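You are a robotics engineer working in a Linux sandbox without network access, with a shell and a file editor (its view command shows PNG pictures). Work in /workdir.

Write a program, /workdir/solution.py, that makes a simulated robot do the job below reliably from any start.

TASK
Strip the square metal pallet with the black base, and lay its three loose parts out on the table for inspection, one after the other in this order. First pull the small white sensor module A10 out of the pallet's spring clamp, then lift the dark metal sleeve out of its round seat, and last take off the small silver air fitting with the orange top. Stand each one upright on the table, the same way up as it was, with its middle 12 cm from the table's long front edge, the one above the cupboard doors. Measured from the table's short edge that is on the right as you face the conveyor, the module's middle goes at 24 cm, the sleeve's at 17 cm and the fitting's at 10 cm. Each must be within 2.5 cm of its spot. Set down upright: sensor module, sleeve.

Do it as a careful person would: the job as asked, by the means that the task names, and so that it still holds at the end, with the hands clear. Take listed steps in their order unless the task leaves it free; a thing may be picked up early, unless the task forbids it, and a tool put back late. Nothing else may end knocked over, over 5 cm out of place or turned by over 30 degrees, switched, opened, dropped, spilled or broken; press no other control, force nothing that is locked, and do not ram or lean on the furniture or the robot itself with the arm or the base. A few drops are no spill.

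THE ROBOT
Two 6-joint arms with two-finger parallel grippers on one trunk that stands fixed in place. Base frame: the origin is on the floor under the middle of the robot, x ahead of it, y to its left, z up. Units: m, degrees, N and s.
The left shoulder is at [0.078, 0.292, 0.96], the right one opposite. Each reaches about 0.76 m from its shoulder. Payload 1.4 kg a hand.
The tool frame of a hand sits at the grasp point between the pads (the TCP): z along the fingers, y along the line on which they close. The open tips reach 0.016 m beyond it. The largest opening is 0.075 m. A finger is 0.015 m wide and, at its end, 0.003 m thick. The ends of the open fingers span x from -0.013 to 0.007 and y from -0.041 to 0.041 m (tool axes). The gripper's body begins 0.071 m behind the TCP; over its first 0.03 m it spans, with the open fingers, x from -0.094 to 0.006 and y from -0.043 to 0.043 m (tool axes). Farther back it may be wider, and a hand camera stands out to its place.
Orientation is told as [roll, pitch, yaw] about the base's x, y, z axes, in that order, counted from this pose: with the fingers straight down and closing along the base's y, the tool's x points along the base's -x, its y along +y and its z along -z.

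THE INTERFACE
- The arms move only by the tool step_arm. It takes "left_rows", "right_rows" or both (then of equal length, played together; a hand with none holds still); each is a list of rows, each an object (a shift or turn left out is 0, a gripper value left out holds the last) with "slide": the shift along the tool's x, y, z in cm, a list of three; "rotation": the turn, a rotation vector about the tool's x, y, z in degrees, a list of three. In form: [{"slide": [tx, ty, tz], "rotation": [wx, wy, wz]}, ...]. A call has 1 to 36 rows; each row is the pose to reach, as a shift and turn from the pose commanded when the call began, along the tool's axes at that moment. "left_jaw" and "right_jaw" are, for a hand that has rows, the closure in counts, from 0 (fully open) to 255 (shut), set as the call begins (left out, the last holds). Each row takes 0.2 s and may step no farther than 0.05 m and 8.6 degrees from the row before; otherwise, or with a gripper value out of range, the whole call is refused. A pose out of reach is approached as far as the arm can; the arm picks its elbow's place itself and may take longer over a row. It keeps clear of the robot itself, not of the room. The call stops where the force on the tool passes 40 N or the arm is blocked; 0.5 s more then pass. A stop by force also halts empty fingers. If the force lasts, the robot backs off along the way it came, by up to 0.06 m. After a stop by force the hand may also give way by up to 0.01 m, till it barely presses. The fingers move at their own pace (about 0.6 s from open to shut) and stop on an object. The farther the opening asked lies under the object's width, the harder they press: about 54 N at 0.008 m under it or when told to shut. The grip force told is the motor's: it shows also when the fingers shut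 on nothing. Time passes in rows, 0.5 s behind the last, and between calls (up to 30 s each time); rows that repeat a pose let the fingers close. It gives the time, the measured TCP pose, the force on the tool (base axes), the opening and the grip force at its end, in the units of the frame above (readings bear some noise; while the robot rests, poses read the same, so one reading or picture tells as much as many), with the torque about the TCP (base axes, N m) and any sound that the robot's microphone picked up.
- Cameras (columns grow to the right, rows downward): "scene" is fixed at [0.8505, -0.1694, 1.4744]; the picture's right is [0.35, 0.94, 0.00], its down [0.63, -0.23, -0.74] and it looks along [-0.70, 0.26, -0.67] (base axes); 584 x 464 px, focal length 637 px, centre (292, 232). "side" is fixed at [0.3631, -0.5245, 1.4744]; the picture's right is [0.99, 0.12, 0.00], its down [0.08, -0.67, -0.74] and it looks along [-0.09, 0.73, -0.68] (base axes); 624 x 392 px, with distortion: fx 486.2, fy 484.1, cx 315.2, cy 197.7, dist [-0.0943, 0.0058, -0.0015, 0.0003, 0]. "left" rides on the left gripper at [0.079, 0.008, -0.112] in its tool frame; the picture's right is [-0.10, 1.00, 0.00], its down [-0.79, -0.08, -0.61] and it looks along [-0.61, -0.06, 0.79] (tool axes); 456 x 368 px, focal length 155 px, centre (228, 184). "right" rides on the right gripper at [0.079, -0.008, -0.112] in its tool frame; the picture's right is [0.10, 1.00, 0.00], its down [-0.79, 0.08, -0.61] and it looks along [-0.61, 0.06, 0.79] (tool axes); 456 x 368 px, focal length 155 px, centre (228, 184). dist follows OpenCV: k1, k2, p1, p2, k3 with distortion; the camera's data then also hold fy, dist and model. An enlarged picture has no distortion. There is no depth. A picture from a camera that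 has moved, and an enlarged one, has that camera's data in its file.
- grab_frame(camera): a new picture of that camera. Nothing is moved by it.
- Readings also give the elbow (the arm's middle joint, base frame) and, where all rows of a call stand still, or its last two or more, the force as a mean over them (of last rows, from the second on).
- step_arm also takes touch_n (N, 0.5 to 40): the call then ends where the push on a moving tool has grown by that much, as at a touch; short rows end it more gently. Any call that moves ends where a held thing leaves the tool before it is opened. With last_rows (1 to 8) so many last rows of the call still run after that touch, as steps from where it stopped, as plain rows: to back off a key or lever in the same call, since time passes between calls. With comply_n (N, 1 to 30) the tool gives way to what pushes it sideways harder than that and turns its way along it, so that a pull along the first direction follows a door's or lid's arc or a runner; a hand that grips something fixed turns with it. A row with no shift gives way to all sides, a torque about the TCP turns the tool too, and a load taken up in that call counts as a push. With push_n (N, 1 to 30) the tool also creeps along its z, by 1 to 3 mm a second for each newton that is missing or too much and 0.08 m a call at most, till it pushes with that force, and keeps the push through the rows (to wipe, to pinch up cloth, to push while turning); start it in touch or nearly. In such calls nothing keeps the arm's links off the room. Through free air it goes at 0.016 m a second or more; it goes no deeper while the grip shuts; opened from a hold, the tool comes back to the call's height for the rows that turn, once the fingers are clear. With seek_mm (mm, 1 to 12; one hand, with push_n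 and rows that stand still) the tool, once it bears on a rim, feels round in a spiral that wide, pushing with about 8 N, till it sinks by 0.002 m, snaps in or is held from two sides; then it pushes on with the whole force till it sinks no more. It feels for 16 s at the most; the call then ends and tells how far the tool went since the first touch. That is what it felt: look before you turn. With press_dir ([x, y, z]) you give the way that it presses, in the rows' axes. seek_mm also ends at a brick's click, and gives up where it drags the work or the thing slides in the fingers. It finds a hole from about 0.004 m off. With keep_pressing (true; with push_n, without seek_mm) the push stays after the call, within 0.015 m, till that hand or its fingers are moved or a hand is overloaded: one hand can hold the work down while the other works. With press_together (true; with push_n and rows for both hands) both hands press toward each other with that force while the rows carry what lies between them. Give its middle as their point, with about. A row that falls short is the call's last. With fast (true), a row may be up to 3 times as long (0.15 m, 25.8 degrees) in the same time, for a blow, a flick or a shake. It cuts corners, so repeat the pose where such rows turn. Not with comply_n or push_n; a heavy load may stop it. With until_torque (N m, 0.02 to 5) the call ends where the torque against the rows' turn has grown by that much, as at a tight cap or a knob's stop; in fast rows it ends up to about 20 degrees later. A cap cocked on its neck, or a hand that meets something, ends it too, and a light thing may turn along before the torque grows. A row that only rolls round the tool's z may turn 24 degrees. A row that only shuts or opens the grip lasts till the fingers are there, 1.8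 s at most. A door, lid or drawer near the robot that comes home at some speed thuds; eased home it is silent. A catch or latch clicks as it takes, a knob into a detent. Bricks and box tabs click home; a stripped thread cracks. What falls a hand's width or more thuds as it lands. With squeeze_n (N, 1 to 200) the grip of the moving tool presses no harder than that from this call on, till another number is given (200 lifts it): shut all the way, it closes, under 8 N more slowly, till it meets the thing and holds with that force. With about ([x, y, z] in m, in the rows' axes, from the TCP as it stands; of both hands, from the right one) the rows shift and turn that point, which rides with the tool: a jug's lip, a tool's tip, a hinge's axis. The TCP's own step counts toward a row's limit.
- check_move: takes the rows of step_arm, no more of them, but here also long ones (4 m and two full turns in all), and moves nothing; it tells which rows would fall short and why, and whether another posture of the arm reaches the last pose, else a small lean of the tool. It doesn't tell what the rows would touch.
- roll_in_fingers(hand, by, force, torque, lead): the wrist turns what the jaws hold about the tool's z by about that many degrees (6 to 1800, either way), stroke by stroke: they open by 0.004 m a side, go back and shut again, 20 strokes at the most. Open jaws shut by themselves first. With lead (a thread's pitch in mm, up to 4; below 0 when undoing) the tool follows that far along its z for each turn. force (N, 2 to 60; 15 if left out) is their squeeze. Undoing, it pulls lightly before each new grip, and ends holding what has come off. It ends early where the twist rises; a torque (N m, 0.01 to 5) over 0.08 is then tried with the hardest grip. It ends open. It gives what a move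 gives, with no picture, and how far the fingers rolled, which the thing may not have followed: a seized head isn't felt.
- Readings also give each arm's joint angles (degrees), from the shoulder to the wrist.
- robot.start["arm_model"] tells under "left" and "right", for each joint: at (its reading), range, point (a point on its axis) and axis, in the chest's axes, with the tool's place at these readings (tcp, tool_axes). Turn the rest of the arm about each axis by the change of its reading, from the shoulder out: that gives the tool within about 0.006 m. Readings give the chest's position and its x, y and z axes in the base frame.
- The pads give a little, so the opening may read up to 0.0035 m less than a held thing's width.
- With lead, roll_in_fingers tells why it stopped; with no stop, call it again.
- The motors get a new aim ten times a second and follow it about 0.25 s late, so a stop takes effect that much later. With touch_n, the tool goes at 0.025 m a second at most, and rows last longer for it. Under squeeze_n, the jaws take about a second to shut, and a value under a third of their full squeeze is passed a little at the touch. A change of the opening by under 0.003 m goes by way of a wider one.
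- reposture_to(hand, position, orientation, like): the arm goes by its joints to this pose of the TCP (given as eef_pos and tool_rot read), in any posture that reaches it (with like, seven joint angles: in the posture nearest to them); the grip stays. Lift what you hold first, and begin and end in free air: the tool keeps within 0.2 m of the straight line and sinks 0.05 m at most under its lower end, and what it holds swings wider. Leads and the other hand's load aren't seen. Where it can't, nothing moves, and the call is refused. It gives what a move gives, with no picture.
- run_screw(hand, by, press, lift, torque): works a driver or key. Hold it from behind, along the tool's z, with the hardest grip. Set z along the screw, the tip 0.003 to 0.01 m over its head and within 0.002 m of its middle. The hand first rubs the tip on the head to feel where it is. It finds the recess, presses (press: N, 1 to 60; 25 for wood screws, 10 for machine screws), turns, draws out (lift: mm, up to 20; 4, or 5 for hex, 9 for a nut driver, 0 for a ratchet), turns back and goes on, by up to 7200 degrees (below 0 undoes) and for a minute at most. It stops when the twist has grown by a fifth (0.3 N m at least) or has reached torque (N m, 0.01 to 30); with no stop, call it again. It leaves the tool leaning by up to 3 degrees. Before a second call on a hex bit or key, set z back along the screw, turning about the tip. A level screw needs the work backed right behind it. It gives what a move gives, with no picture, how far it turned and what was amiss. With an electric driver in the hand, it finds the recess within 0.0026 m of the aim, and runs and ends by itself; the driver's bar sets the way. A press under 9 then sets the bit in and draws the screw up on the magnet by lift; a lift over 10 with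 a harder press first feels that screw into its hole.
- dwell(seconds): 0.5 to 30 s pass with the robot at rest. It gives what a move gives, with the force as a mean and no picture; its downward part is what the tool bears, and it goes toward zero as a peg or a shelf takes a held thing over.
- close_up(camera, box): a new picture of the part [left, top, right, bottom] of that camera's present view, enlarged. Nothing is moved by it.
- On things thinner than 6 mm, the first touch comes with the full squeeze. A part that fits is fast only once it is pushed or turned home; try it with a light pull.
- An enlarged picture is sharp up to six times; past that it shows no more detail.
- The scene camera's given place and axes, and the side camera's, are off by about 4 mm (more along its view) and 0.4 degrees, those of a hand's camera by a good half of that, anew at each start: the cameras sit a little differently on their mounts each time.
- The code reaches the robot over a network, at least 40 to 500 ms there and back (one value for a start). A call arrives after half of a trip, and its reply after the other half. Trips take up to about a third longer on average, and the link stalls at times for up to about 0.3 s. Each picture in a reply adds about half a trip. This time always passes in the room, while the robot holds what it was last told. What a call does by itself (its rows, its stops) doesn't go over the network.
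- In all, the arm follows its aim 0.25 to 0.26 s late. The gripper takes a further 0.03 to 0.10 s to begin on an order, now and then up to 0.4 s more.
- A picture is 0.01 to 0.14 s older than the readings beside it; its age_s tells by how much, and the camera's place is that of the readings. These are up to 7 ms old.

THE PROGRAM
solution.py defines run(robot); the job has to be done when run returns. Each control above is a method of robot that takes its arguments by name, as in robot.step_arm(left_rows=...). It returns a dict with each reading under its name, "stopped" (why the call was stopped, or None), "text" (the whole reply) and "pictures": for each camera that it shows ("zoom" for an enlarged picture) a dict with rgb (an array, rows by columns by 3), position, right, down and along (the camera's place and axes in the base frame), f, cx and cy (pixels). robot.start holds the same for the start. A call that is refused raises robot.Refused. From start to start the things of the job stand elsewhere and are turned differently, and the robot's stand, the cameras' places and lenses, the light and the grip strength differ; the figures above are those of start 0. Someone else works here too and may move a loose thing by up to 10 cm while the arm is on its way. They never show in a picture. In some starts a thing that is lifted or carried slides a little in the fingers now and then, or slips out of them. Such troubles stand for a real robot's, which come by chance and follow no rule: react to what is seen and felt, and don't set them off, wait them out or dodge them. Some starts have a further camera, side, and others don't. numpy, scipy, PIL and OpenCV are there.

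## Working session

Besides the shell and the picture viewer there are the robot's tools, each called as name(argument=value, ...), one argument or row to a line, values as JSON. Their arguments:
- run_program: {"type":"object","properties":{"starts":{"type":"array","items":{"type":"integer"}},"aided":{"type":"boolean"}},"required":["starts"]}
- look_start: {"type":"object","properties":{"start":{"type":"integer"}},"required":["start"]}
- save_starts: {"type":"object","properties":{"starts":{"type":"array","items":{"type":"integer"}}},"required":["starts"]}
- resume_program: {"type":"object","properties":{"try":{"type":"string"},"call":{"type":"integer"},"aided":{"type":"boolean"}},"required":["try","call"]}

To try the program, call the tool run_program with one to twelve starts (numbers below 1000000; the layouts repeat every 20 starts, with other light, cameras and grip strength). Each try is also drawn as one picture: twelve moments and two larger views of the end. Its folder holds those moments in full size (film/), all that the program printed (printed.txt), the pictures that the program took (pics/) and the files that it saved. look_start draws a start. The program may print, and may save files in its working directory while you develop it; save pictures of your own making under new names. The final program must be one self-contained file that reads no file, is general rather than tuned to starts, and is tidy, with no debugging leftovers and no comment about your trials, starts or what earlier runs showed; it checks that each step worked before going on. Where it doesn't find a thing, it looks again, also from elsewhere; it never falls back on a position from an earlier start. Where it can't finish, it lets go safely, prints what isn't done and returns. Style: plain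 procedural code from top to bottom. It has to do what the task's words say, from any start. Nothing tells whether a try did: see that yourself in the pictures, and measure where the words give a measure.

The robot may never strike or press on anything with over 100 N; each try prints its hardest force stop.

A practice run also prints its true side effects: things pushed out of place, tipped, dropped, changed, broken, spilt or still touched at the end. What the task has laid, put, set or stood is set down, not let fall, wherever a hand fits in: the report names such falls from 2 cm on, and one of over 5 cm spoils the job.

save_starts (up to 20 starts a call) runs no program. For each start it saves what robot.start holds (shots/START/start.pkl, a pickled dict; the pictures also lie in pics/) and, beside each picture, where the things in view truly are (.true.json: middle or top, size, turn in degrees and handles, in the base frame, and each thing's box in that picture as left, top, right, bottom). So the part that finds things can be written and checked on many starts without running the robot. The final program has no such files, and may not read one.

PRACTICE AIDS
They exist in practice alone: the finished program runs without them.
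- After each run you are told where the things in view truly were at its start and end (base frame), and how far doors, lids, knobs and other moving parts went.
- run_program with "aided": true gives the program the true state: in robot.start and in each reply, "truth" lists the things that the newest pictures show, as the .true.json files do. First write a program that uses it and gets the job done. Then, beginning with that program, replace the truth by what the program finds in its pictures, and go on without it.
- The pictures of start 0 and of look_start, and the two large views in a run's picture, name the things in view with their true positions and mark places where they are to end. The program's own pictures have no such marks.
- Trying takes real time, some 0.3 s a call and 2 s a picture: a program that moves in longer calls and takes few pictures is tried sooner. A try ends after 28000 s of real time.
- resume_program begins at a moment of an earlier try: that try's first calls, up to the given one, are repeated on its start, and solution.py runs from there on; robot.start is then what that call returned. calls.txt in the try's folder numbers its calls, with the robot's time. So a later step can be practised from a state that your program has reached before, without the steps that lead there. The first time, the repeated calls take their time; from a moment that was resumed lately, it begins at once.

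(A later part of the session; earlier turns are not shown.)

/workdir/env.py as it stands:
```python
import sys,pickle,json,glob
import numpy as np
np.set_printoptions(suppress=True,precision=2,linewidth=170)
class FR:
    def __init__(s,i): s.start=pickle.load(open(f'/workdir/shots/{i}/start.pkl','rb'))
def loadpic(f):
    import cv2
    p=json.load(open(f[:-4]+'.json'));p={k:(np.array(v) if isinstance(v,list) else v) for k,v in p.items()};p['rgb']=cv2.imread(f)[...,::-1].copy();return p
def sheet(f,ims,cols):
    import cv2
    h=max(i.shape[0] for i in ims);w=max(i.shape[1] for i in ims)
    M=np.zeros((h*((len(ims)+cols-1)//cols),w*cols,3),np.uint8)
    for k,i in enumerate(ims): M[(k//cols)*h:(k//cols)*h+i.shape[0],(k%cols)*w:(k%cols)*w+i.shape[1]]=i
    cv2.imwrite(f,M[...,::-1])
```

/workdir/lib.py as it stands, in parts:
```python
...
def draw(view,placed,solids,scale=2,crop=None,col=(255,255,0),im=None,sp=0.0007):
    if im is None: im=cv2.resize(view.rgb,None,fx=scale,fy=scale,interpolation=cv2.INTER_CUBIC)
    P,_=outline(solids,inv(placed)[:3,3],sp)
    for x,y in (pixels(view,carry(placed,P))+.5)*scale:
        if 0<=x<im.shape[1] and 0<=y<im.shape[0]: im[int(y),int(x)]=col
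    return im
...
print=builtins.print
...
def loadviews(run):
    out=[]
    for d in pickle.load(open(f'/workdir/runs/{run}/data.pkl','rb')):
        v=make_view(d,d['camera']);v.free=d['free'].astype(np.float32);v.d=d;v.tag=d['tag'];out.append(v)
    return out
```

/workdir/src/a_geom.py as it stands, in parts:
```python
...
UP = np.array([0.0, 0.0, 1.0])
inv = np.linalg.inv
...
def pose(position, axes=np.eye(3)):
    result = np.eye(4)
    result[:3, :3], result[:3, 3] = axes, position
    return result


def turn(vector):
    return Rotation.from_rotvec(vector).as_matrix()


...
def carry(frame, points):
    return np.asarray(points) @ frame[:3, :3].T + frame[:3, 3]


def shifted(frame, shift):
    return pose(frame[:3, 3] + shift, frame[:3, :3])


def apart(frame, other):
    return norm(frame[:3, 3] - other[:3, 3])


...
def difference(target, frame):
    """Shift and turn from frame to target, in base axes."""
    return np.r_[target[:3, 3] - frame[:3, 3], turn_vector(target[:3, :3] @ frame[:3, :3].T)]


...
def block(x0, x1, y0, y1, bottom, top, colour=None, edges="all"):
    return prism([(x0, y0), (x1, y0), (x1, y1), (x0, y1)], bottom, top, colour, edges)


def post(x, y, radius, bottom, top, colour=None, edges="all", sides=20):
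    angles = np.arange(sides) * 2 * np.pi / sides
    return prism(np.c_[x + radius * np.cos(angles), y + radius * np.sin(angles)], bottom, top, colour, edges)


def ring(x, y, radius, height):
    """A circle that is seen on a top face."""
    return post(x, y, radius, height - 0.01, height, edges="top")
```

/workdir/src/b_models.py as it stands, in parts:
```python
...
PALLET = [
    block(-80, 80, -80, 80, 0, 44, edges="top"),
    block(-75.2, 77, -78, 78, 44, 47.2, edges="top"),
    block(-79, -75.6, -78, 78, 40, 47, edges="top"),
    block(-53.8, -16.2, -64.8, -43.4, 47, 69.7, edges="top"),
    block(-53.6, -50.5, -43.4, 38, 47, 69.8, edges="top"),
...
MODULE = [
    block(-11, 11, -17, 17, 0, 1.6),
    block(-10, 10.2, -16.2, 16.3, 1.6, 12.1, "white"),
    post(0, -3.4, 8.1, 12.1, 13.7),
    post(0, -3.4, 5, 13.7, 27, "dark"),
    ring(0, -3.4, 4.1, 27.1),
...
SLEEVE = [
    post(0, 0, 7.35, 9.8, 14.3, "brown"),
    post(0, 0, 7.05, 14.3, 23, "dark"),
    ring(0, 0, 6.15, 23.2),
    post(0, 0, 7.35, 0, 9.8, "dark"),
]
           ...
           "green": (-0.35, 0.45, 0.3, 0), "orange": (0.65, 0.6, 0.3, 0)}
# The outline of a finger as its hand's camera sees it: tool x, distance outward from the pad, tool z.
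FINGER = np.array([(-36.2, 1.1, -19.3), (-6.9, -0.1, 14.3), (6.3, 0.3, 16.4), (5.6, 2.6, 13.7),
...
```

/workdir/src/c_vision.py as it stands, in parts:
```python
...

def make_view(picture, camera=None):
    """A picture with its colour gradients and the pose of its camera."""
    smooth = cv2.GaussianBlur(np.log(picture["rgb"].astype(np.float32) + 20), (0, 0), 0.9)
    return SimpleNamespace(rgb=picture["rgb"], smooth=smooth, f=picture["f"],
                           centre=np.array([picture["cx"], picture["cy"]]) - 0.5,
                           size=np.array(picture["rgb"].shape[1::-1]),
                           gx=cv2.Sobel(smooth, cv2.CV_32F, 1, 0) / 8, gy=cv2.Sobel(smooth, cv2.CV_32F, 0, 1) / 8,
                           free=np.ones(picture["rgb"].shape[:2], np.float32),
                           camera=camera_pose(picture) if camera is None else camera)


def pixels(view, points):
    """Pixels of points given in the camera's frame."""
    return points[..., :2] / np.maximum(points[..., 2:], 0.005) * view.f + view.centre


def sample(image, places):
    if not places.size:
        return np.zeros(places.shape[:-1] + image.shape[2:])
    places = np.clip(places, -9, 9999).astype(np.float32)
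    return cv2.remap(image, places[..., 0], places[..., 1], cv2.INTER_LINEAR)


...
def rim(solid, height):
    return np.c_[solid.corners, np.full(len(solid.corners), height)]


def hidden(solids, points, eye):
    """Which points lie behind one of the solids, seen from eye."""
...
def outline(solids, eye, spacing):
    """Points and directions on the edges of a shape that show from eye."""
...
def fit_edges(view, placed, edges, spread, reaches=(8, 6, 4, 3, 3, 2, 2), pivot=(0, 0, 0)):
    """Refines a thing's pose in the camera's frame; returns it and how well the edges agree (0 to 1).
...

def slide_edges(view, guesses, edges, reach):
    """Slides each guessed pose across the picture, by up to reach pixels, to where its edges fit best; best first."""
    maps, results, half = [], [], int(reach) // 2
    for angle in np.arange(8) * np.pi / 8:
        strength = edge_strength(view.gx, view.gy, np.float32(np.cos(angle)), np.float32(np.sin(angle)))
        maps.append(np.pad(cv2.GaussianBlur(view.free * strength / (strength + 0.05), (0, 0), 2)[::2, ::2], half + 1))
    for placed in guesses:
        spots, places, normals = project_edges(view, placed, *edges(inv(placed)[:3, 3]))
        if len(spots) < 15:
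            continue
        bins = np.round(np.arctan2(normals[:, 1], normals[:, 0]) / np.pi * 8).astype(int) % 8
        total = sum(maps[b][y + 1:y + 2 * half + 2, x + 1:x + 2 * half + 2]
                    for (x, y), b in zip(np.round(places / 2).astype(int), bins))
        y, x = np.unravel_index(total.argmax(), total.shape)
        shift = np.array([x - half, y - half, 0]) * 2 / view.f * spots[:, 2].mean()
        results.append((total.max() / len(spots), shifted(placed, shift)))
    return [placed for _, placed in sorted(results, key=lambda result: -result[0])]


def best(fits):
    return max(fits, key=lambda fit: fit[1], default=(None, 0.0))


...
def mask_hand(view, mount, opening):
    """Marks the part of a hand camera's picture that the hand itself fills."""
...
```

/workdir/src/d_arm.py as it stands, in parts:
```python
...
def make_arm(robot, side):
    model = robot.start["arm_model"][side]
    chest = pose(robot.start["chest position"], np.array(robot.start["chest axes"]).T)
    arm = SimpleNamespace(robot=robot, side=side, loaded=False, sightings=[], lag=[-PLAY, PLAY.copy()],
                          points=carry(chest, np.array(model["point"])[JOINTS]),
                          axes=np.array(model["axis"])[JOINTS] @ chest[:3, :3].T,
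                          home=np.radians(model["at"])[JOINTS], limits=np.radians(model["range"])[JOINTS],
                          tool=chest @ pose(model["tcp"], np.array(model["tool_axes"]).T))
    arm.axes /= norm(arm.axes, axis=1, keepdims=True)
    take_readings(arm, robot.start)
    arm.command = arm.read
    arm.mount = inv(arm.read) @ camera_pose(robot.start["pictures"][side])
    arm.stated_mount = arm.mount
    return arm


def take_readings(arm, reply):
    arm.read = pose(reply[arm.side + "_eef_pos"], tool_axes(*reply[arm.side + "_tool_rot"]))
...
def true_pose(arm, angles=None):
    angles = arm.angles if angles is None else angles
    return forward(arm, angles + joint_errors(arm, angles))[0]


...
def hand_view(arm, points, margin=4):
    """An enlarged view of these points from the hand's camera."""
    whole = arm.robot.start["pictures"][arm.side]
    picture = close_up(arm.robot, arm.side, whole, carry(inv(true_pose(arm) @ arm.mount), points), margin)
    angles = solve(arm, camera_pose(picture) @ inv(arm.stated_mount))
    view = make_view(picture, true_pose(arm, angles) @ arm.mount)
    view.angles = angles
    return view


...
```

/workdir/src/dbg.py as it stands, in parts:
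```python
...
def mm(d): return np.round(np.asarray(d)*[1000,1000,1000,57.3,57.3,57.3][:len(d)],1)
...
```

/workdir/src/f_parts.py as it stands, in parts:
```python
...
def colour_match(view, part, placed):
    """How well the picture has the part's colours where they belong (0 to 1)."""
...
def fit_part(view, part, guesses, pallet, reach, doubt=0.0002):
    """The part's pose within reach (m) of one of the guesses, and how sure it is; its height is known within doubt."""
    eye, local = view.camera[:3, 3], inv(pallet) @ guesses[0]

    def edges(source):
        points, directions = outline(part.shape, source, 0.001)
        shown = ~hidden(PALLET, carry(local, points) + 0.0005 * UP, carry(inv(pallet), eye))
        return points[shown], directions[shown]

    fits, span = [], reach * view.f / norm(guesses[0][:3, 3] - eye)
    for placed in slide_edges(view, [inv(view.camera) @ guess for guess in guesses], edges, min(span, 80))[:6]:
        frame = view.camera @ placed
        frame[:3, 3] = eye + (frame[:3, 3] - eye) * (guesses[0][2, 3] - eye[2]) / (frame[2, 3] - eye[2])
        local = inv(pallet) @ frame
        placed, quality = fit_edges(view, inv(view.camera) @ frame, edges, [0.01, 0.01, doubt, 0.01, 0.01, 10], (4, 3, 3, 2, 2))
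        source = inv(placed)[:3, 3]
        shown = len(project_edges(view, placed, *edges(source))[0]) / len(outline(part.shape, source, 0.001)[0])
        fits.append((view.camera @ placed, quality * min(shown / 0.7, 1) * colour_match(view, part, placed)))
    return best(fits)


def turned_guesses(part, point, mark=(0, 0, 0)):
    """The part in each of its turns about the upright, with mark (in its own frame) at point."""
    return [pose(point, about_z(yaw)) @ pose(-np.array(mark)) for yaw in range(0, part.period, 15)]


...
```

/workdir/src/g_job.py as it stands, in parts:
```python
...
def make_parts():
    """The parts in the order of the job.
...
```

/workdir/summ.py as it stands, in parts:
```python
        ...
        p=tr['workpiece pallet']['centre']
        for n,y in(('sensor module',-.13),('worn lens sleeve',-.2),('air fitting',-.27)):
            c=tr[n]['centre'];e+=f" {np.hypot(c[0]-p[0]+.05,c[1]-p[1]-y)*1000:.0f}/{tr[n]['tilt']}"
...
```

View /workdir/runs/013_start38/film.png

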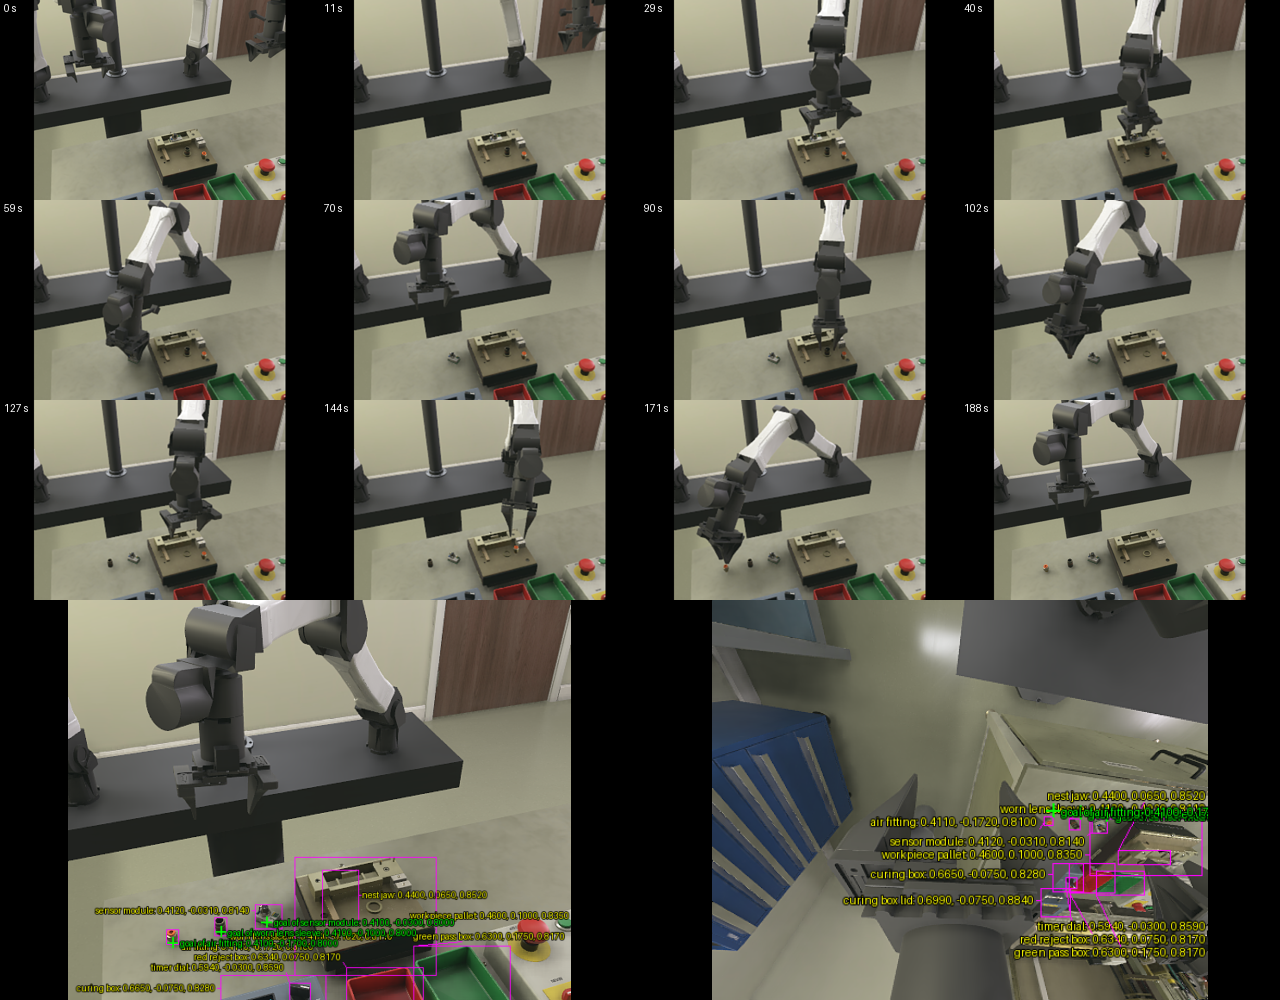

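```bash
cd /workdir && cat > t16.py <<'EOF'
from lib import *
parts={p.name:p for p in make_parts()}
ims=[]
for run,name,lim in (('013_start40','sleeve',2),('013_start41','sleeve',2),('013_start43','sleeve',4),('013_start38','air fitting',4)):
    for v in [v for v in loadviews(run) if v.tag=='see' and v.d['part']==name][(1 if 'fit' in name else 0):][:lim]:
        pl=inv(v.camera)@v.d['frame'];im=draw(v,pl,parts[name].shape,1,sp=0.002)
        print(run,round(v.d['q'],2),round(colour_match(v,parts[name],pl),2),mm((inv(v.d['pallet'])@v.d['frame'])[:3,3]));ims.append(im)
sheet('v1.png',ims,4)
EOF
rm -f v1.png; python t16.py
```

```text
013_start40 0.05 0.13 [17.  11.7 47.2]
013_start40 0.4 1.0 [21.5 12.  47.2]
013_start41 0.06 0.15 [16.9 12.  47.2]
013_start41 0.37 1.0 [21.8 12.1 47.2]
013_start43 0.17 0.37 [21.3 11.9 47.2]
013_start43 0.21 0.53 [21.5 12.  47.2]
013_start43 0.28 0.68 [21.5 11.6 47.2]
013_start43 0.32 0.76 [21.  11.6 47.3]
013_start38 0.43 1.0 [49.6 49.6 47.4]
013_start38 0.04 0.3 [60.9 36.7 47.4]
013_start38 0.06 0.3 [65.3 66.2 47.4]
013_start38 0.42 1.0 [21.4 38.5 47.4]
```

View /workdir/v1.png

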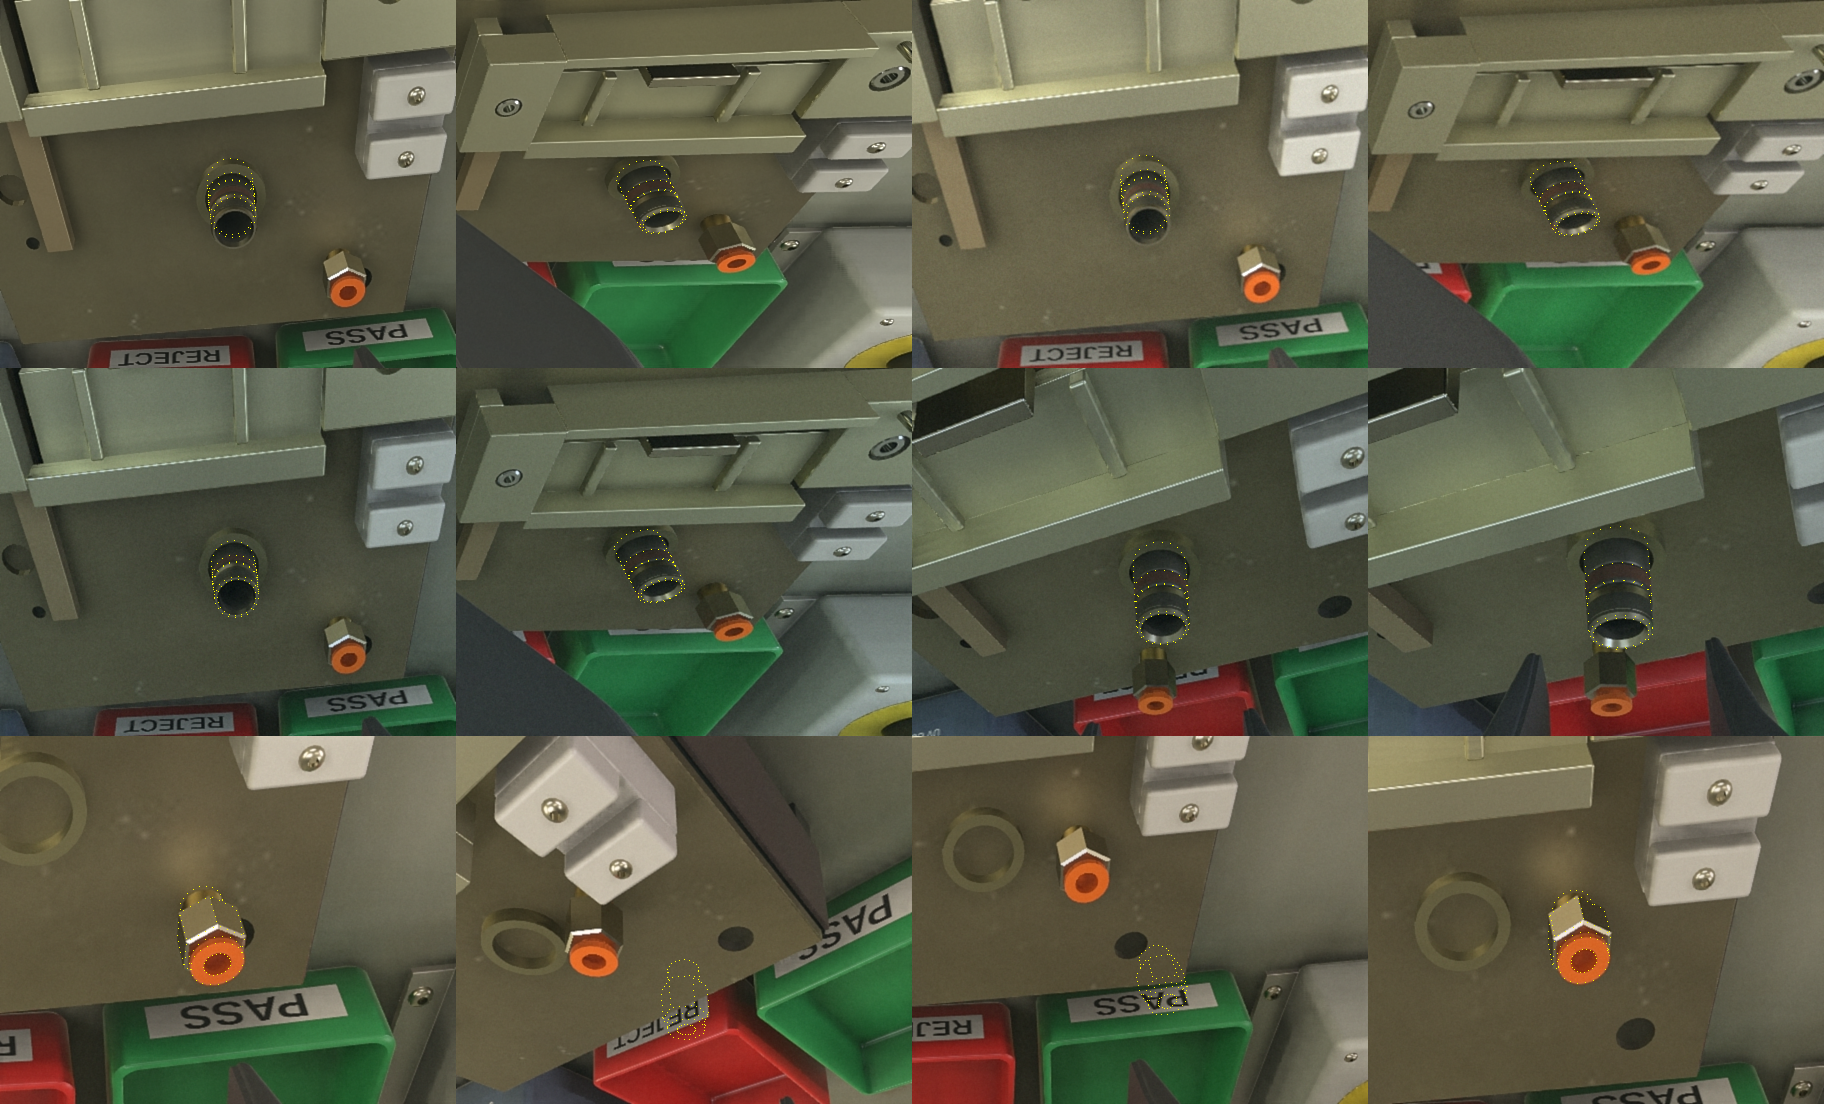

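```bash
cd /workdir && cat > t17.py <<'EOF'
from lib import *
parts={p.name:p for p in make_parts()}
arm=make_arm(FR(0),'left')
def ch(c): c=np.log(np.asarray(c,float)+1);return np.array([c[0]-c[1],c[1]-c[2]])
R=[]
for d in sorted(glob.glob('runs/009_*')+glob.glob('runs/013_*')):
    run=d.split('/')[1];V=loadviews(run)
    p=loadpic(d+'/pics/000_left.png');v0=make_view(p);mask_hand(v0,arm.mount,.075)
    hand=cv2.erode((v0.free==0).astype(np.uint8),np.ones((15,15)))>0
    hc=np.median(p['rgb'][hand],0)
    v=[v for v in V if v.tag=='pallet'][0]
    pts=np.array([(x,y,66.4) for x in (-14,-8,3,9) for y in (54,56,70,72)])/1000
    wc=np.median(sample(v.rgb.astype(np.float32),pixels(v,carry(v.d['placed'],pts))[None])[0],0)
    bs=[]
    for v in V:
        if v.tag=='see' and v.d['part']=='sleeve' and v.d['q']>.15:
            pl=inv(v.camera)@v.d['frame'];s=SLEEVE[0];P=rim(s,.012);P=P[~hidden(SLEEVE,P,inv(pl)[:3,3])]
            bs.append(np.median(sample(cv2.GaussianBlur(v.rgb.astype(np.float32),(0,0),1),pixels(v,carry(pl,P))[None])[0],0))
    if bs:
        b=np.median(bs,0);R.append(np.r_[ch(hc),ch(wc),ch(b)]);print(run,hc,wc,b.round(),R[-1])
R=np.array(R);print(R.mean(0),R.std(0),(R[:,4:]-R[:,:2]).std(0),(R[:,4:]-R[:,2:4]).std(0))
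EOF
python t17.py
```

```text
009_start24 [75. 71. 66.] [203.43 189.79 170.46] [71. 53. 40.] [0.05 0.07 0.07 0.11 0.28 0.26]
009_start25 [63. 63. 60.] [192.24 188.03 177.84] [77. 61. 46.] [0.   0.05 0.02 0.06 0.24 0.26]
009_start27 [81. 78. 73.] [225.97 215.64 194.71] [82. 62. 46.] [0.04 0.07 0.05 0.1  0.28 0.3 ]
009_start28 [85. 84. 78.] [205.45 197.75 179.62] [88. 69. 54.] [0.01 0.07 0.04 0.1  0.24 0.24]
009_start29 [88. 91. 88.] [223.2  223.61 210.53] [91. 74. 59.] [-0.03  0.03 -0.    0.06  0.2   0.23]
009_start31 [72. 71. 69.] [205.12 198.75 188.13] [78. 63. 50.] [0.01 0.03 0.03 0.05 0.2  0.22]
009_start32 [75. 78. 79.] [188.62 192.36 187.44] [73. 62. 50.] [-0.04 -0.01 -0.02  0.03  0.16  0.21]
009_start33 [74. 70. 66.] [202.35 190.24 175.7 ] [72. 58. 45.] [0.05 0.06 0.06 0.08 0.21 0.26]
009_start34 [108. 103.  96.] [254.68 254.81 239.38] [109.  87.  65.] [ 0.05  0.07 -0.    0.06  0.23  0.28]
009_start35 [68. 69. 65.] [184.84 184.25 169.54] [80. 64. 48.] [-0.01  0.06  0.    0.08  0.23  0.28]
013_start37 [80. 82. 76.] [203.08 202.14 187.31] [85. 69. 53.] [-0.02  0.08  0.    0.08  0.21  0.25]
013_start38 [78. 76. 70.] [205.4  196.44 177.27] [77. 58. 42.] [0.03 0.08 0.04 0.1  0.28 0.31]
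013_start39 [83. 83. 79.] [212.   209.53 198.08] [81. 66. 49.] [0.   0.05 0.01 0.06 0.2  0.29]
013_start40 [72. 73. 68.] [157.56 155.47 142.58] [63. 48. 39.] [-0.01  0.07  0.01  0.09  0.26  0.21]
013_start41 [84. 85. 80.] [234.33 230.8  215.95] [87. 70. 55.] [-0.01  0.06  0.02  0.07  0.21  0.24]
013_start42 [75. 72. 65.] [190.64 177.99 162.08] [76. 57. 44.] [0.04 0.1  0.07 0.09 0.28 0.26]
013_start43 [63. 70. 70.] [150.39 162.2  158.87] [55. 50. 42.] [-0.1   0.   -0.08  0.02  0.1   0.17]
013_start44 [67. 67. 61.] [177.41 173.88 155.91] [73. 58. 44.] [0.   0.09 0.02 0.11 0.22 0.28]
013_start45 [81. 80. 75.] [181.8  177.45 163.81] [73. 59. 45.] [0.01 0.06 0.02 0.08 0.21 0.27]
013_start46 [79. 77. 71.] [195.84 188.67 174.87] [80. 67. 50.] [0.03 0.08 0.04 0.08 0.18 0.3 ]
013_start47 [76. 72. 66.] [224.54 210.97 188.25] [83. 64. 46.] [0.05 0.09 0.06 0.11 0.26 0.32]
013_start48 [77. 76. 70.] [216.98 210.45 195.08] [86. 68. 52.] [0.01 0.08 0.03 0.08 0.23 0.26]
[0.01 0.06 0.02 0.08 0.22 0.26] [0.04 0.03 0.03 0.02 0.04 0.04] [0.03 0.03] [0.03 0.03]
```

```bash
cd /workdir && cat > t18.py <<'EOF'
from lib import *
parts={p.name:p for p in make_parts()}
ims=[]
for run in ('013_start37','013_start45','013_start46'):
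    v=[v for v in loadviews(run) if v.tag=='held'][0];d=v.d
    nom=inv(d['mount'])@d['held']
    ims+= [cv2.resize(v.rgb,None,fx=2,fy=2,interpolation=cv2.INTER_CUBIC)[100:660,150:750],draw(v,nom,MODULE,2,col=(255,0,0),sp=.0004)[100:660,150:750],draw(v,d['placed'],MODULE,2,sp=.0004)[100:660,150:750]]
sheet('v1.png',ims,3)
EOF
rm -f v1.png; python t18.py
```

```text
(no output)
```

View /workdir/v1.png

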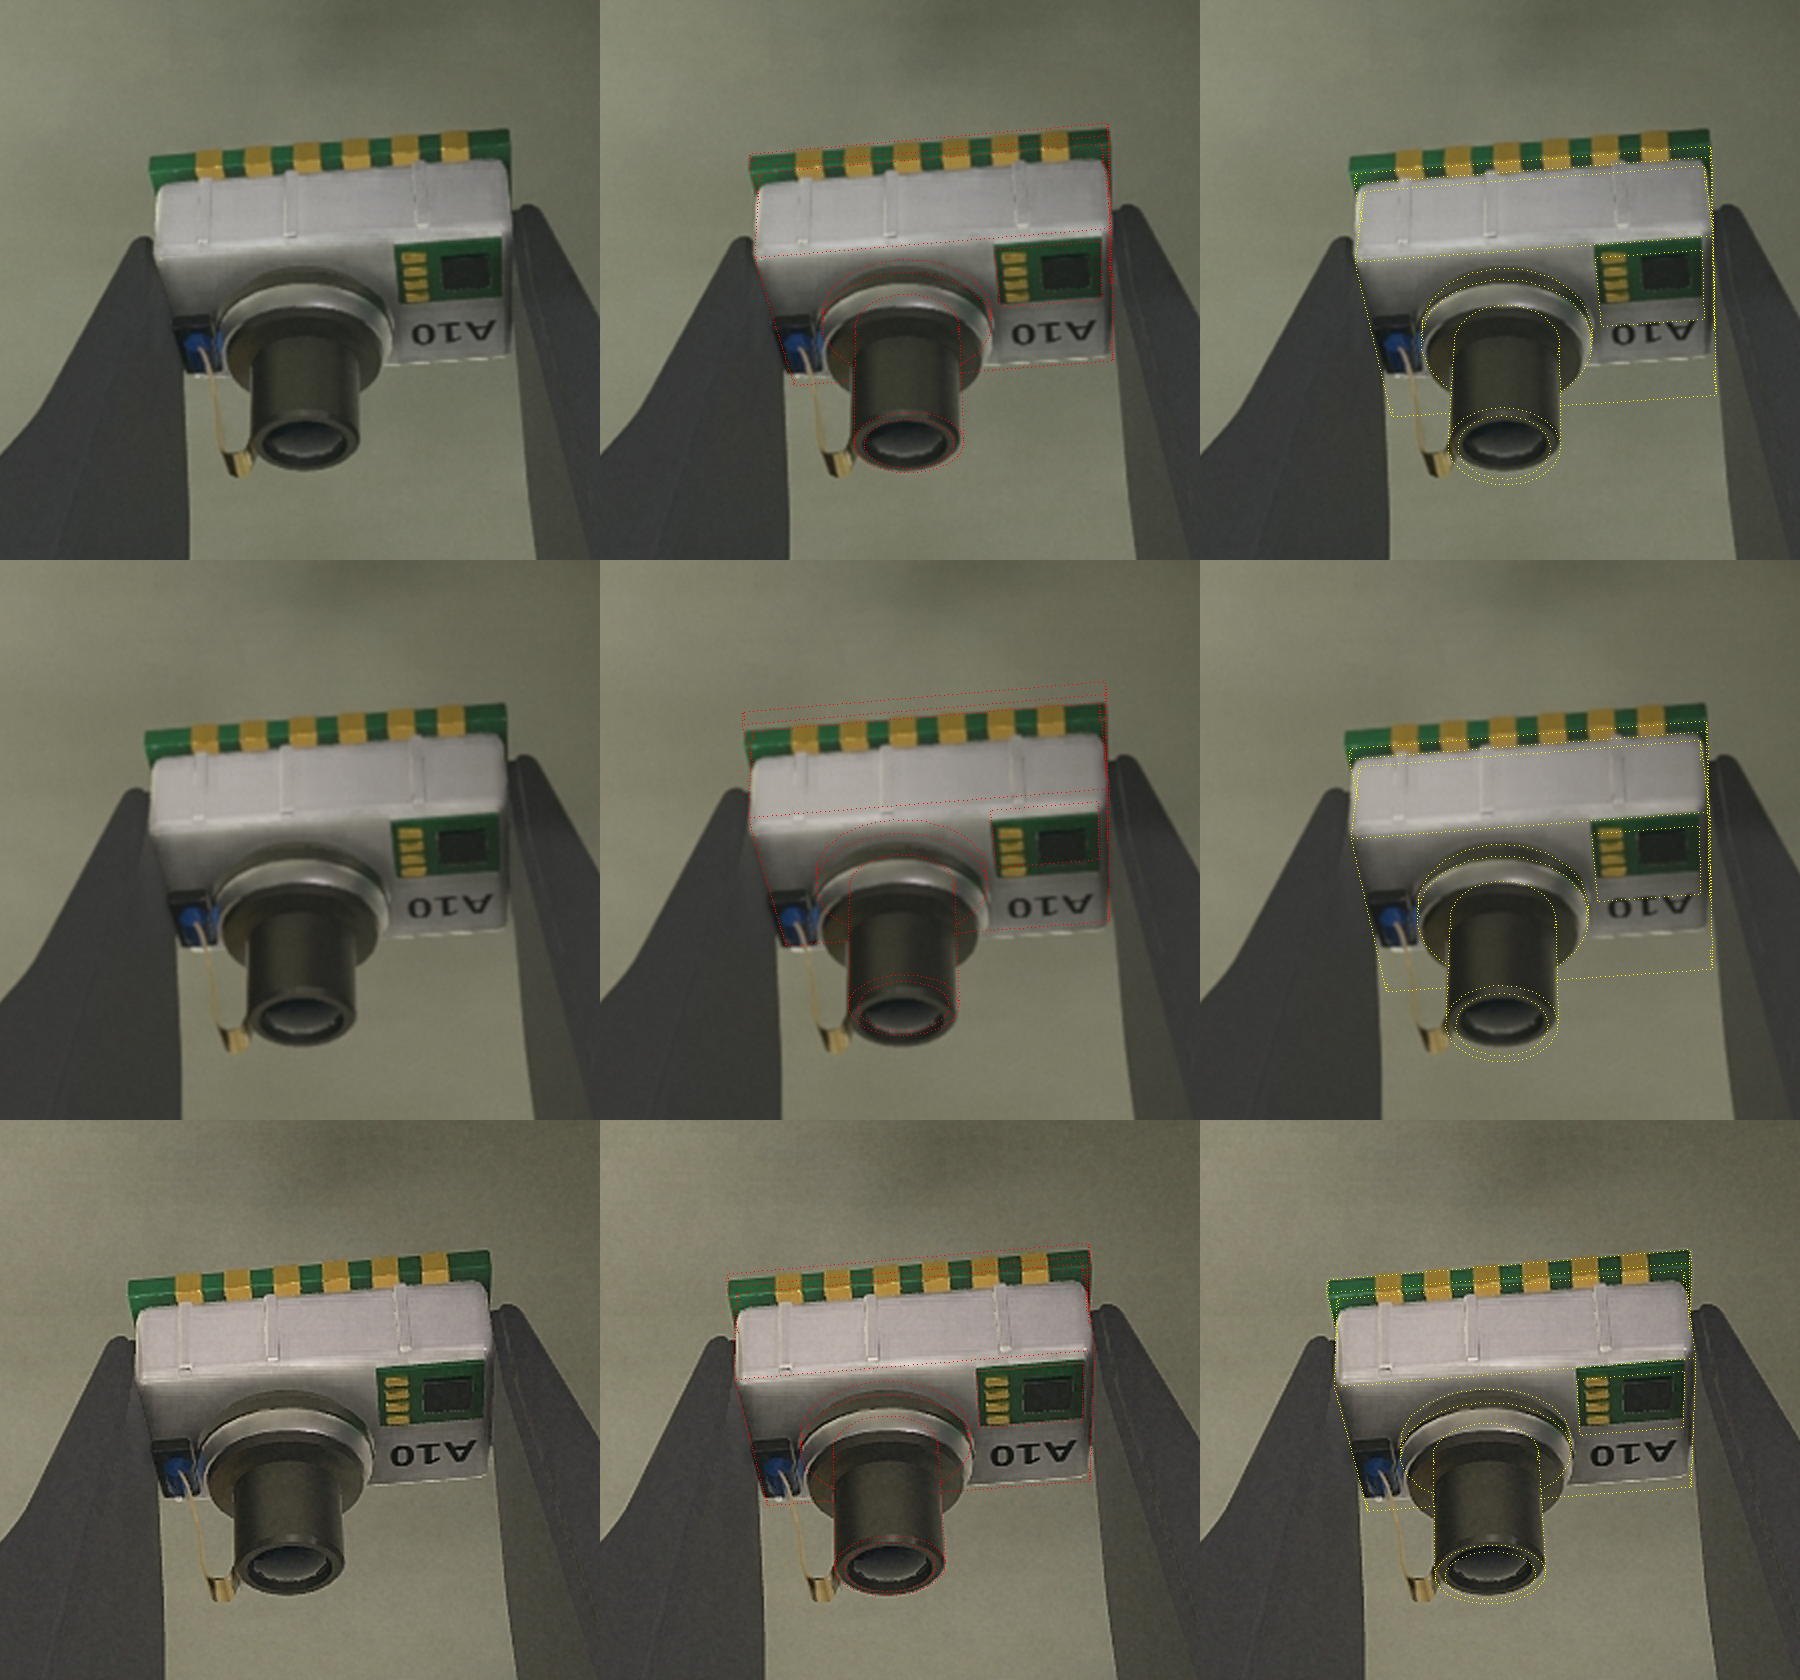

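```bash
cd /workdir && cat > t19.py <<'EOF'
from lib import *
D=[]
for d in sorted(glob.glob('runs/009_*')+glob.glob('runs/013_*'))[::2]:
    V=loadviews(d.split('/')[1])
    hs=[v for v in V if v.tag=='held' and v.d['part']=='sensor module']
    for v in hs: D.append((v,inv(v.d['mount'])@v.d['held'],True))
    ss=[v for v in V if v.tag=='see' and v.d['part']=='sensor module' and v.d['q']>.25]
    for v in (ss[0:1]+ss[3:4]): D.append((v,inv(v.camera)@v.d['frame'],False))
print(len(D))
def shape(p):
    return [block(-p['bx'],p['bx'],-p['by'],p['by'],0,p['bh']),block(-p['wx'],p['wx'],-p['wy'],p['wy'],p['bh'],p['wh'],'white'),
      post(p['cx'],p['cy'],p['r1'],p['wh'],p['h1']),post(p['cx'],p['cy'],p['r2'],p['h1'],p['h2'],edges='top'),post(p['cx'],p['cy'],p['r3'],p['h2'],p['h3'],'dark'),ring(p['cx'],p['cy'],p['r4'],p['h3']+.1),
      block(p['g0'],p['g1'],p['g2'],p['g3'],p['wh'],p['wh']+.4,'green','top')]
p=dict(bx=11,by=17,bh=2.2,wx=10.1,wy=16.2,wh=12.1,cx=0,cy=-3.4,r1=8.1,h1=14.2,r2=7.4,h2=16.2,r3=5,h3=27,r4=4.1,g0=-8.8,g1=-.4,g2=5.6,g3=15.3)
def edges_of(S,v,pl,held):
    def e(eye):
        P,T=outline(S,eye,.001)
        if not held:
            loc=inv(v.d['pallet'])@v.camera@pl
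            k=~hidden(PALLET,carry(loc,P)+.0005*UP,carry(loc,eye));P,T=P[k],T[k]
        return P,T
    return e
def refit(S,first=False):
    out=[]
    for v,pl,h in D:
        e=edges_of(S,v,pl,h);gs=[pl]+(slide_edges(v,[pl],e,24) if first else [])
        pl2,q=best(fit_edges(v,g,e,[.002,.002,.002 if h else .0002,.3,.3,.5],(4,3,2,2)) for g in gs);out.append((v,pl2,h))
    return out
def score(S):
    return np.mean([fit_edges(v,pl,edges_of(S,v,pl,h),[1e-5]*3+[1e-3]*3,(2.5,))[1] for v,pl,h in D])
D=refit(MODULE,True);print('old',score(MODULE))
D=refit(shape(p));s=score(shape(p));print(s)
for it,steps in enumerate([(-1.2,-.6,-.3,.3,.6,1.2),(-.4,-.2,.2,.4),(-.2,-.1,.1,.2)]):
    for k in p:
        if k=='h3' and it==0: continue
        c=[(score(shape({**p,k:p[k]+d})),d) for d in steps];b=max(c)
        if b[0]>s: s=b[0];p[k]=round(p[k]+b[1],1)
    D=refit(shape(p));s=score(shape(p));print(s,p,flush=True)
ims=[draw(v,pl,shape(p),2,sp=.0004)[100:660,150:750] for v,pl,h in D if h][:6]
sheet('v1.png',ims,3)
EOF
rm -f v1.png; time python t19.py
```

```text
36
old 0.37650562170274116
0.36507640449394785
0.4328064963091492 {'bx': 9.8, 'by': 17, 'bh': 2.8, 'wx': 10.1, 'wy': 16.2, 'wh': 12.1, 'cx': 0, 'cy': -3.4, 'r1': 6.9, 'h1': 13.0, 'r2': 7.4, 'h2': 17.4, 'r3': 5, 'h3': 27, 'r4': 4.7, 'g0': -8.8, 'g1': -0.7, 'g2': 5.6, 'g3': 15.3}
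0.4650645618527565 {'bx': 9.6, 'by': 17, 'bh': 3.0, 'wx': 10.1, 'wy': 16.2, 'wh': 12.1, 'cx': 0, 'cy': -3.4, 'r1': 6.5, 'h1': 12.8, 'r2': 7.4, 'h2': 17.6, 'r3': 5, 'h3': 27, 'r4': 4.9, 'g0': -9.0, 'g1': -0.7, 'g2': 5.6, 'g3': 15.3}
0.4796111199439939 {'bx': 9.6, 'by': 16.9, 'bh': 3.1, 'wx': 10.1, 'wy': 16.2, 'wh': 12.1, 'cx': 0, 'cy': -3.4, 'r1': 6.5, 'h1': 12.9, 'r2': 7.4, 'h2': 17.6, 'r3': 5, 'h3': 27, 'r4': 5.0, 'g0': -8.9, 'g1': -0.8, 'g2': 5.6, 'g3': 15.2}
real	0m59.525s
user	0m59.175s
sys	0m0.532s
```

```bash
cd /workdir && cat > t20.py <<'EOF'
from lib import *
H=[]
for d in sorted(glob.glob('runs/009_*')+glob.glob('runs/013_*')):
    H+=[v for v in loadviews(d.split('/')[1]) if v.tag=='held' and v.d['part']=='sensor module']
def held_fit(v,S,waist=.0114):
    held=v.d['held'];mount=v.d['mount'];middle=carry(held,UP*waist);edges=lambda eye:outline(S,eye,.001)
    guesses=[inv(mount)@pose(middle,turn([0,t,0]))@pose(-middle)@held for t in np.radians(range(-30,31,10))]
    pl,q=best(fit_edges(v,g,edges,[.002,.002,.002,.5,4,.5],(4,3,3,2,2),UP*waist) for g in slide_edges(v,guesses,edges,60)[:3])
    return pl,q,mm(difference(mount@pl,held))
def M(bh,r1,h1,r2,h2,bx=10.6):
    return [block(-bx,bx,-17,17,0,bh),block(-10,10.2,-16.2,16.3,bh,12.1,'white'),post(0,-3.4,r1,12.1,h1),post(0,-3.4,r2,h1,h2),post(0,-3.4,5,h2,27,'dark'),ring(0,-3.4,4.1,27.1),block(-8.8,-.6,5.6,15.3,12.1,12.5,'green','top')]
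for a in [(1.6,7.6,14,7.9,16.2),(2.4,7.6,14,7.9,16.2,10.4),(2.4,7.4,13.6,7.7,16.6,10.4),(2.8,7.2,13.4,7.7,16.0,10.1),(2.8,7.2,13.4,7.5,17.2,10.1)]:
    S=M(*a);R=[held_fit(v,S) for v in H];print(a,np.mean([r[1] for r in R]).round(3),np.array([r[2][4] for r in R]).round())
S=M(2.4,7.4,13.6,7.7,16.6,10.4)
sheet('v1.png',[draw(v,held_fit(v,S)[0],S,3,sp=.0003)[150:850,300:1100] for v in H[-12::6]],2)
EOF
rm -f v1.png; time python t20.py
```

```text
(1.6, 7.6, 14, 7.9, 16.2) 0.369 [-2. -2. -2. -3.  4. -3. -0. -1. -3. -2.  3.  3.  3.  3.  3.  3.  4.  3.  3.  4.  3.  3.]
(2.4, 7.6, 14, 7.9, 16.2, 10.4) 0.372 [ 0. -1.  0.  0.  4. -1. -0. -1. -9. -8.  5.  4.  5.  5.  3.  5.  5.  5.  5.  4.  4.  5.]
(2.4, 7.4, 13.6, 7.7, 16.6, 10.4) 0.363 [-8. -1. -0. -1.  4. -1. -0. -1. -1. -1.  5.  5.  5.  3.  3.  5.  5.  5.  5.  4.  4.  5.]
(2.8, 7.2, 13.4, 7.7, 16.0, 10.1) 0.368 [ -6.  -6.  -6.   1.   4.   0.   0.  -6.  -8.  -5.   4.   5. -11.   5.   5.   5.   4. -10.  12.   4. -11.   6.]
(2.8, 7.2, 13.4, 7.5, 17.2, 10.1) 0.358 [ 1. -6. -6. -7.  4.  1.  0.  7. -8. -6. -9.  5. 12.  5.  2.  5.  5.  3.  5. 12.  5.  3.]
real	0m20.524s
user	0m19.288s
sys	0m1.366s
```

View /workdir/v1.png

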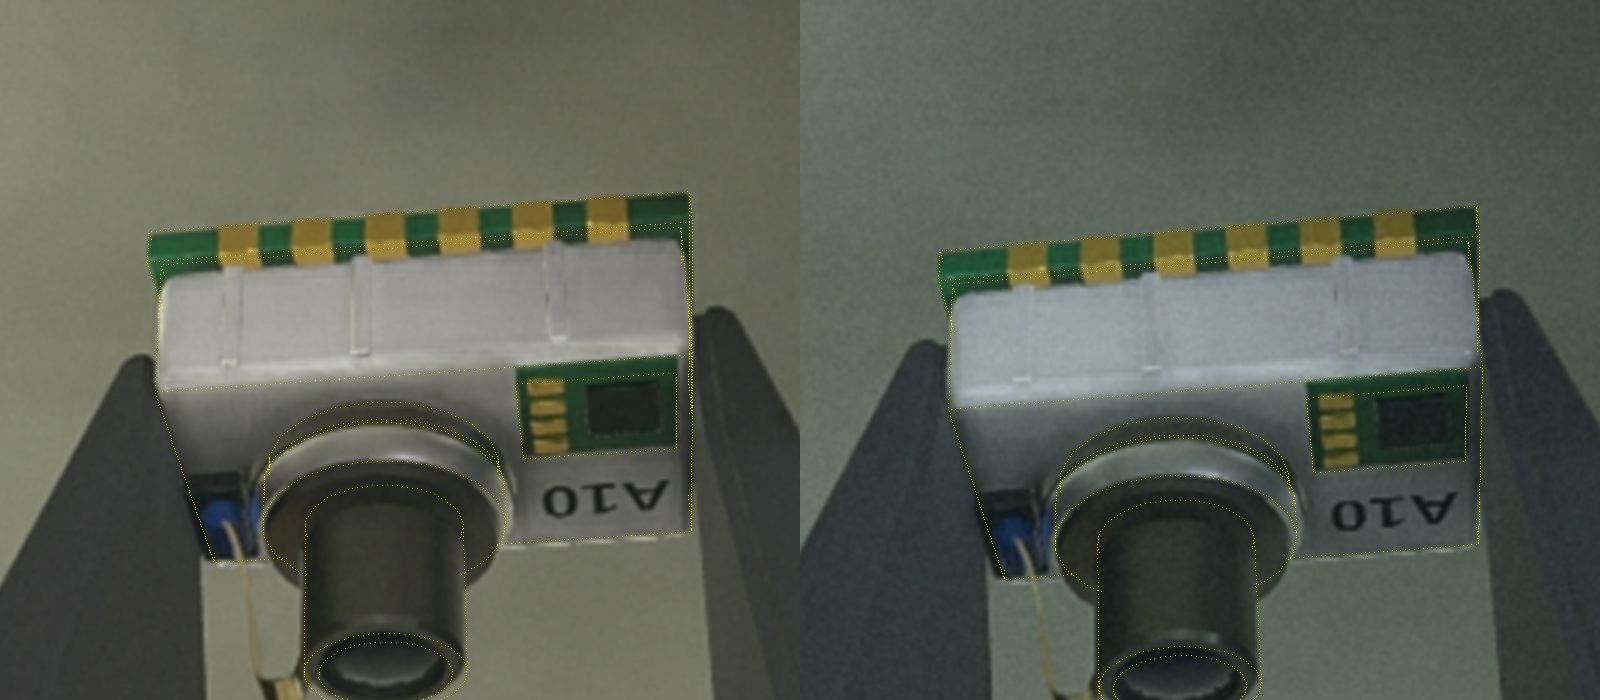

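```bash
cd /workdir && python - <<'EOF'
p='src/b_models.py';s=open(p).read()
s=s.replace('''    post(0, -3.4, 8.1, 12.1, 13.7),
    post(0, -3.4, 5, 13.7, 27, "dark"),''','''    post(0, -3.4, 7.6, 12.1, 14),
    post(0, -3.4, 7.9, 14, 16.2),
    post(0, -3.4, 5, 16.2, 27, "dark"),''')
s=s.replace('''# The outline of a finger''','''HAND_GREY = np.array([77, 76, 72])
# The outline of a finger''')
open(p,'w').write(s)
p='src/c_vision.py';s=open(p).read()
s=s.replace('''def make_view(picture, camera=None):
    """A picture with its colour gradients and the pose of its camera."""
    smooth = cv2.GaussianBlur(np.log(picture["rgb"].astype(np.float32) + 20), (0, 0), 0.9)''','''def make_view(picture, camera=None, gains=1.0):
    """A picture with its colour gradients and the pose of its camera."""
    smooth = cv2.GaussianBlur(np.log(picture["rgb"] * gains + 20).astype(np.float32), (0, 0), 0.9)''')
s=s.replace('''def slide_edges(view, guesses, edges, reach):''','''def slide_edges(view, guesses, edges, reach, peaks=1):''')
s=s.replace('''        y, x = np.unravel_index(total.argmax(), total.shape)
        shift = np.array([x - half, y - half, 0]) * 2 / view.f * spots[:, 2].mean()
        results.append((total.max() / len(spots), shifted(placed, shift)))
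''','''        rows, columns = np.nonzero(total == cv2.dilate(total, np.ones((3, 3))))
        for index in np.argsort(-total[rows, columns])[:peaks]:
            shift = np.array([columns[index] - half, rows[index] - half, 0]) * 2 / view.f * spots[:, 2].mean()
            results.append((total[rows[index], columns[index]] / len(spots), shifted(placed, shift)))
''')
open(p,'w').write(s)
p='src/f_parts.py';s=open(p).read()
s=s.replace('''    for placed in slide_edges(view, [inv(view.camera) @ guess for guess in guesses], edges, min(span, 80))[:6]:''','''    starts = [inv(view.camera) @ guess for guess in guesses]
    for placed in slide_edges(view, starts, edges, min(span, 80), 1 + 4 // len(starts))[:6]:''')
open(p,'w').write(s)
p='src/d_arm.py';s=open(p).read()
s=s.replace('''    arm.stated_mount = arm.mount
''','''    arm.stated_mount = arm.mount
    view = make_view(robot.start["pictures"][side])
    mask_hand(view, arm.mount, arm.opening)
    arm.gains = HAND_GREY / np.median(view.rgb[view.free == 0], 0).clip(20)
''')
s=s.replace("view = make_view(picture, true_pose(arm, angles) @ arm.mount)","view = make_view(picture, true_pose(arm, angles) @ arm.mount, arm.gains)")
open(p,'w').write(s)
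p='lib.py';s=open(p).read()
s=s.replace('''    out=[]
    for d in pickle''','''    out=[];arm=make_arm(FR(0),'left');v0=make_view(loadpic(f'/workdir/runs/{run}/pics/000_left.png'));mask_hand(v0,arm.mount,.075);g=HAND_GREY/np.median(v0.rgb[v0.free==0],0)
    for d in pickle''').replace("v=make_view(d,d['camera'])","v=make_view(d,d['camera'],g)")
open(p,'w').write(s)
EOF
cat > t21.py <<'EOF'
from lib import *
parts={p.name:p for p in make_parts()};rng=np.random.default_rng(0);S={n:[] for n in parts}
for d in sorted(glob.glob('runs/009_*')+glob.glob('runs/013_*')):
    run=d.split('/')[1]
    for v in loadviews(run):
        if v.tag=='see' and v.d['frame'] is not None:
            p=parts[v.d['part']];f=v.d['frame']
            fr,q=fit_part(v,p,turned_guesses(p,f[:3,3]+np.r_[rng.normal(0,.003,2),0]),v.d['pallet'],.02)
            S[p.name].append((v.d['q'],q))
            if abs(q-v.d['q'])>.12 or (q>.1 and q<.3) or (q>.2 and apart(fr,f)>.0015): print(run,p.name,round(v.d['q'],2),round(q,2),mm(difference(fr,f)))
for n,a in S.items():
    a=np.array(a);k=a[:,0]>.15;print(n,len(a),a[k].mean(0),a[k].min(0),np.sort(a[~k][:,1]))
EOF
time python t21.py
```

```text
009_start24 sleeve 0.06 0.45 [4.3 0.3 0.  0.  0.  4.8]
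009_start27 sleeve 0.06 0.39 [ 4.4  0.2  0.  -0.   0.   3.3]
013_start37 sensor module 0.37 0.26 [ 0.1  0.6 -0.   0.  -0.   3.6]
013_start37 sensor module 0.38 0.25 [ 0.1  0.6 -0.   0.  -0.   3.2]
013_start40 sleeve 0.05 0.48 [ 4.3  0.1  0.   0.   0.  -3.6]
013_start41 sensor module 0.33 0.29 [ 0. -0. -0.  0. -0. -0.]
013_start41 sleeve 0.06 0.41 [4.5 0.2 0.  0.  0.  1.5]
013_start41 sensor module 0.32 0.29 [-0. -0. -0.  0. -0. -0.]
013_start43 sleeve 0.17 0.47 [ 0. -0.  0. -0. -0.  0.]
013_start43 sleeve 0.21 0.39 [-0.  -0.  -0.   0.   0.   0.1]
013_start43 sleeve 0.28 0.42 [-0.1  0.   0.  -0.  -0.  -0.3]
013_start45 sensor module 0.35 0.25 [-0.   0.7 -0.   0.  -0.   3.2]
013_start46 sensor module 0.28 0.28 [-0.2 -0.3 -0.   0.  -0.   1.3]
013_start48 sensor module 0.37 0.29 [ 0.5  0.  -0.1 -0.  -0.   2.2]
sensor module 116 [0.41 0.39] [0.28 0.25] []
sleeve 115 [0.42 0.43] [0.17 0.32] [0.39 0.41 0.45 0.48]
air fitting 123 [0.43 0.43] [0.3  0.33] [0.05 0.05 0.05 0.05 0.05 0.05 0.05 0.05 0.05 0.05 0.05 0.05 0.05 0.05 0.05 0.05 0.06 0.06 0.06 0.06 0.06 0.06 0.06 0.07]
real	1m47.974s
user	1m47.439s
sys	0m0.607s
```

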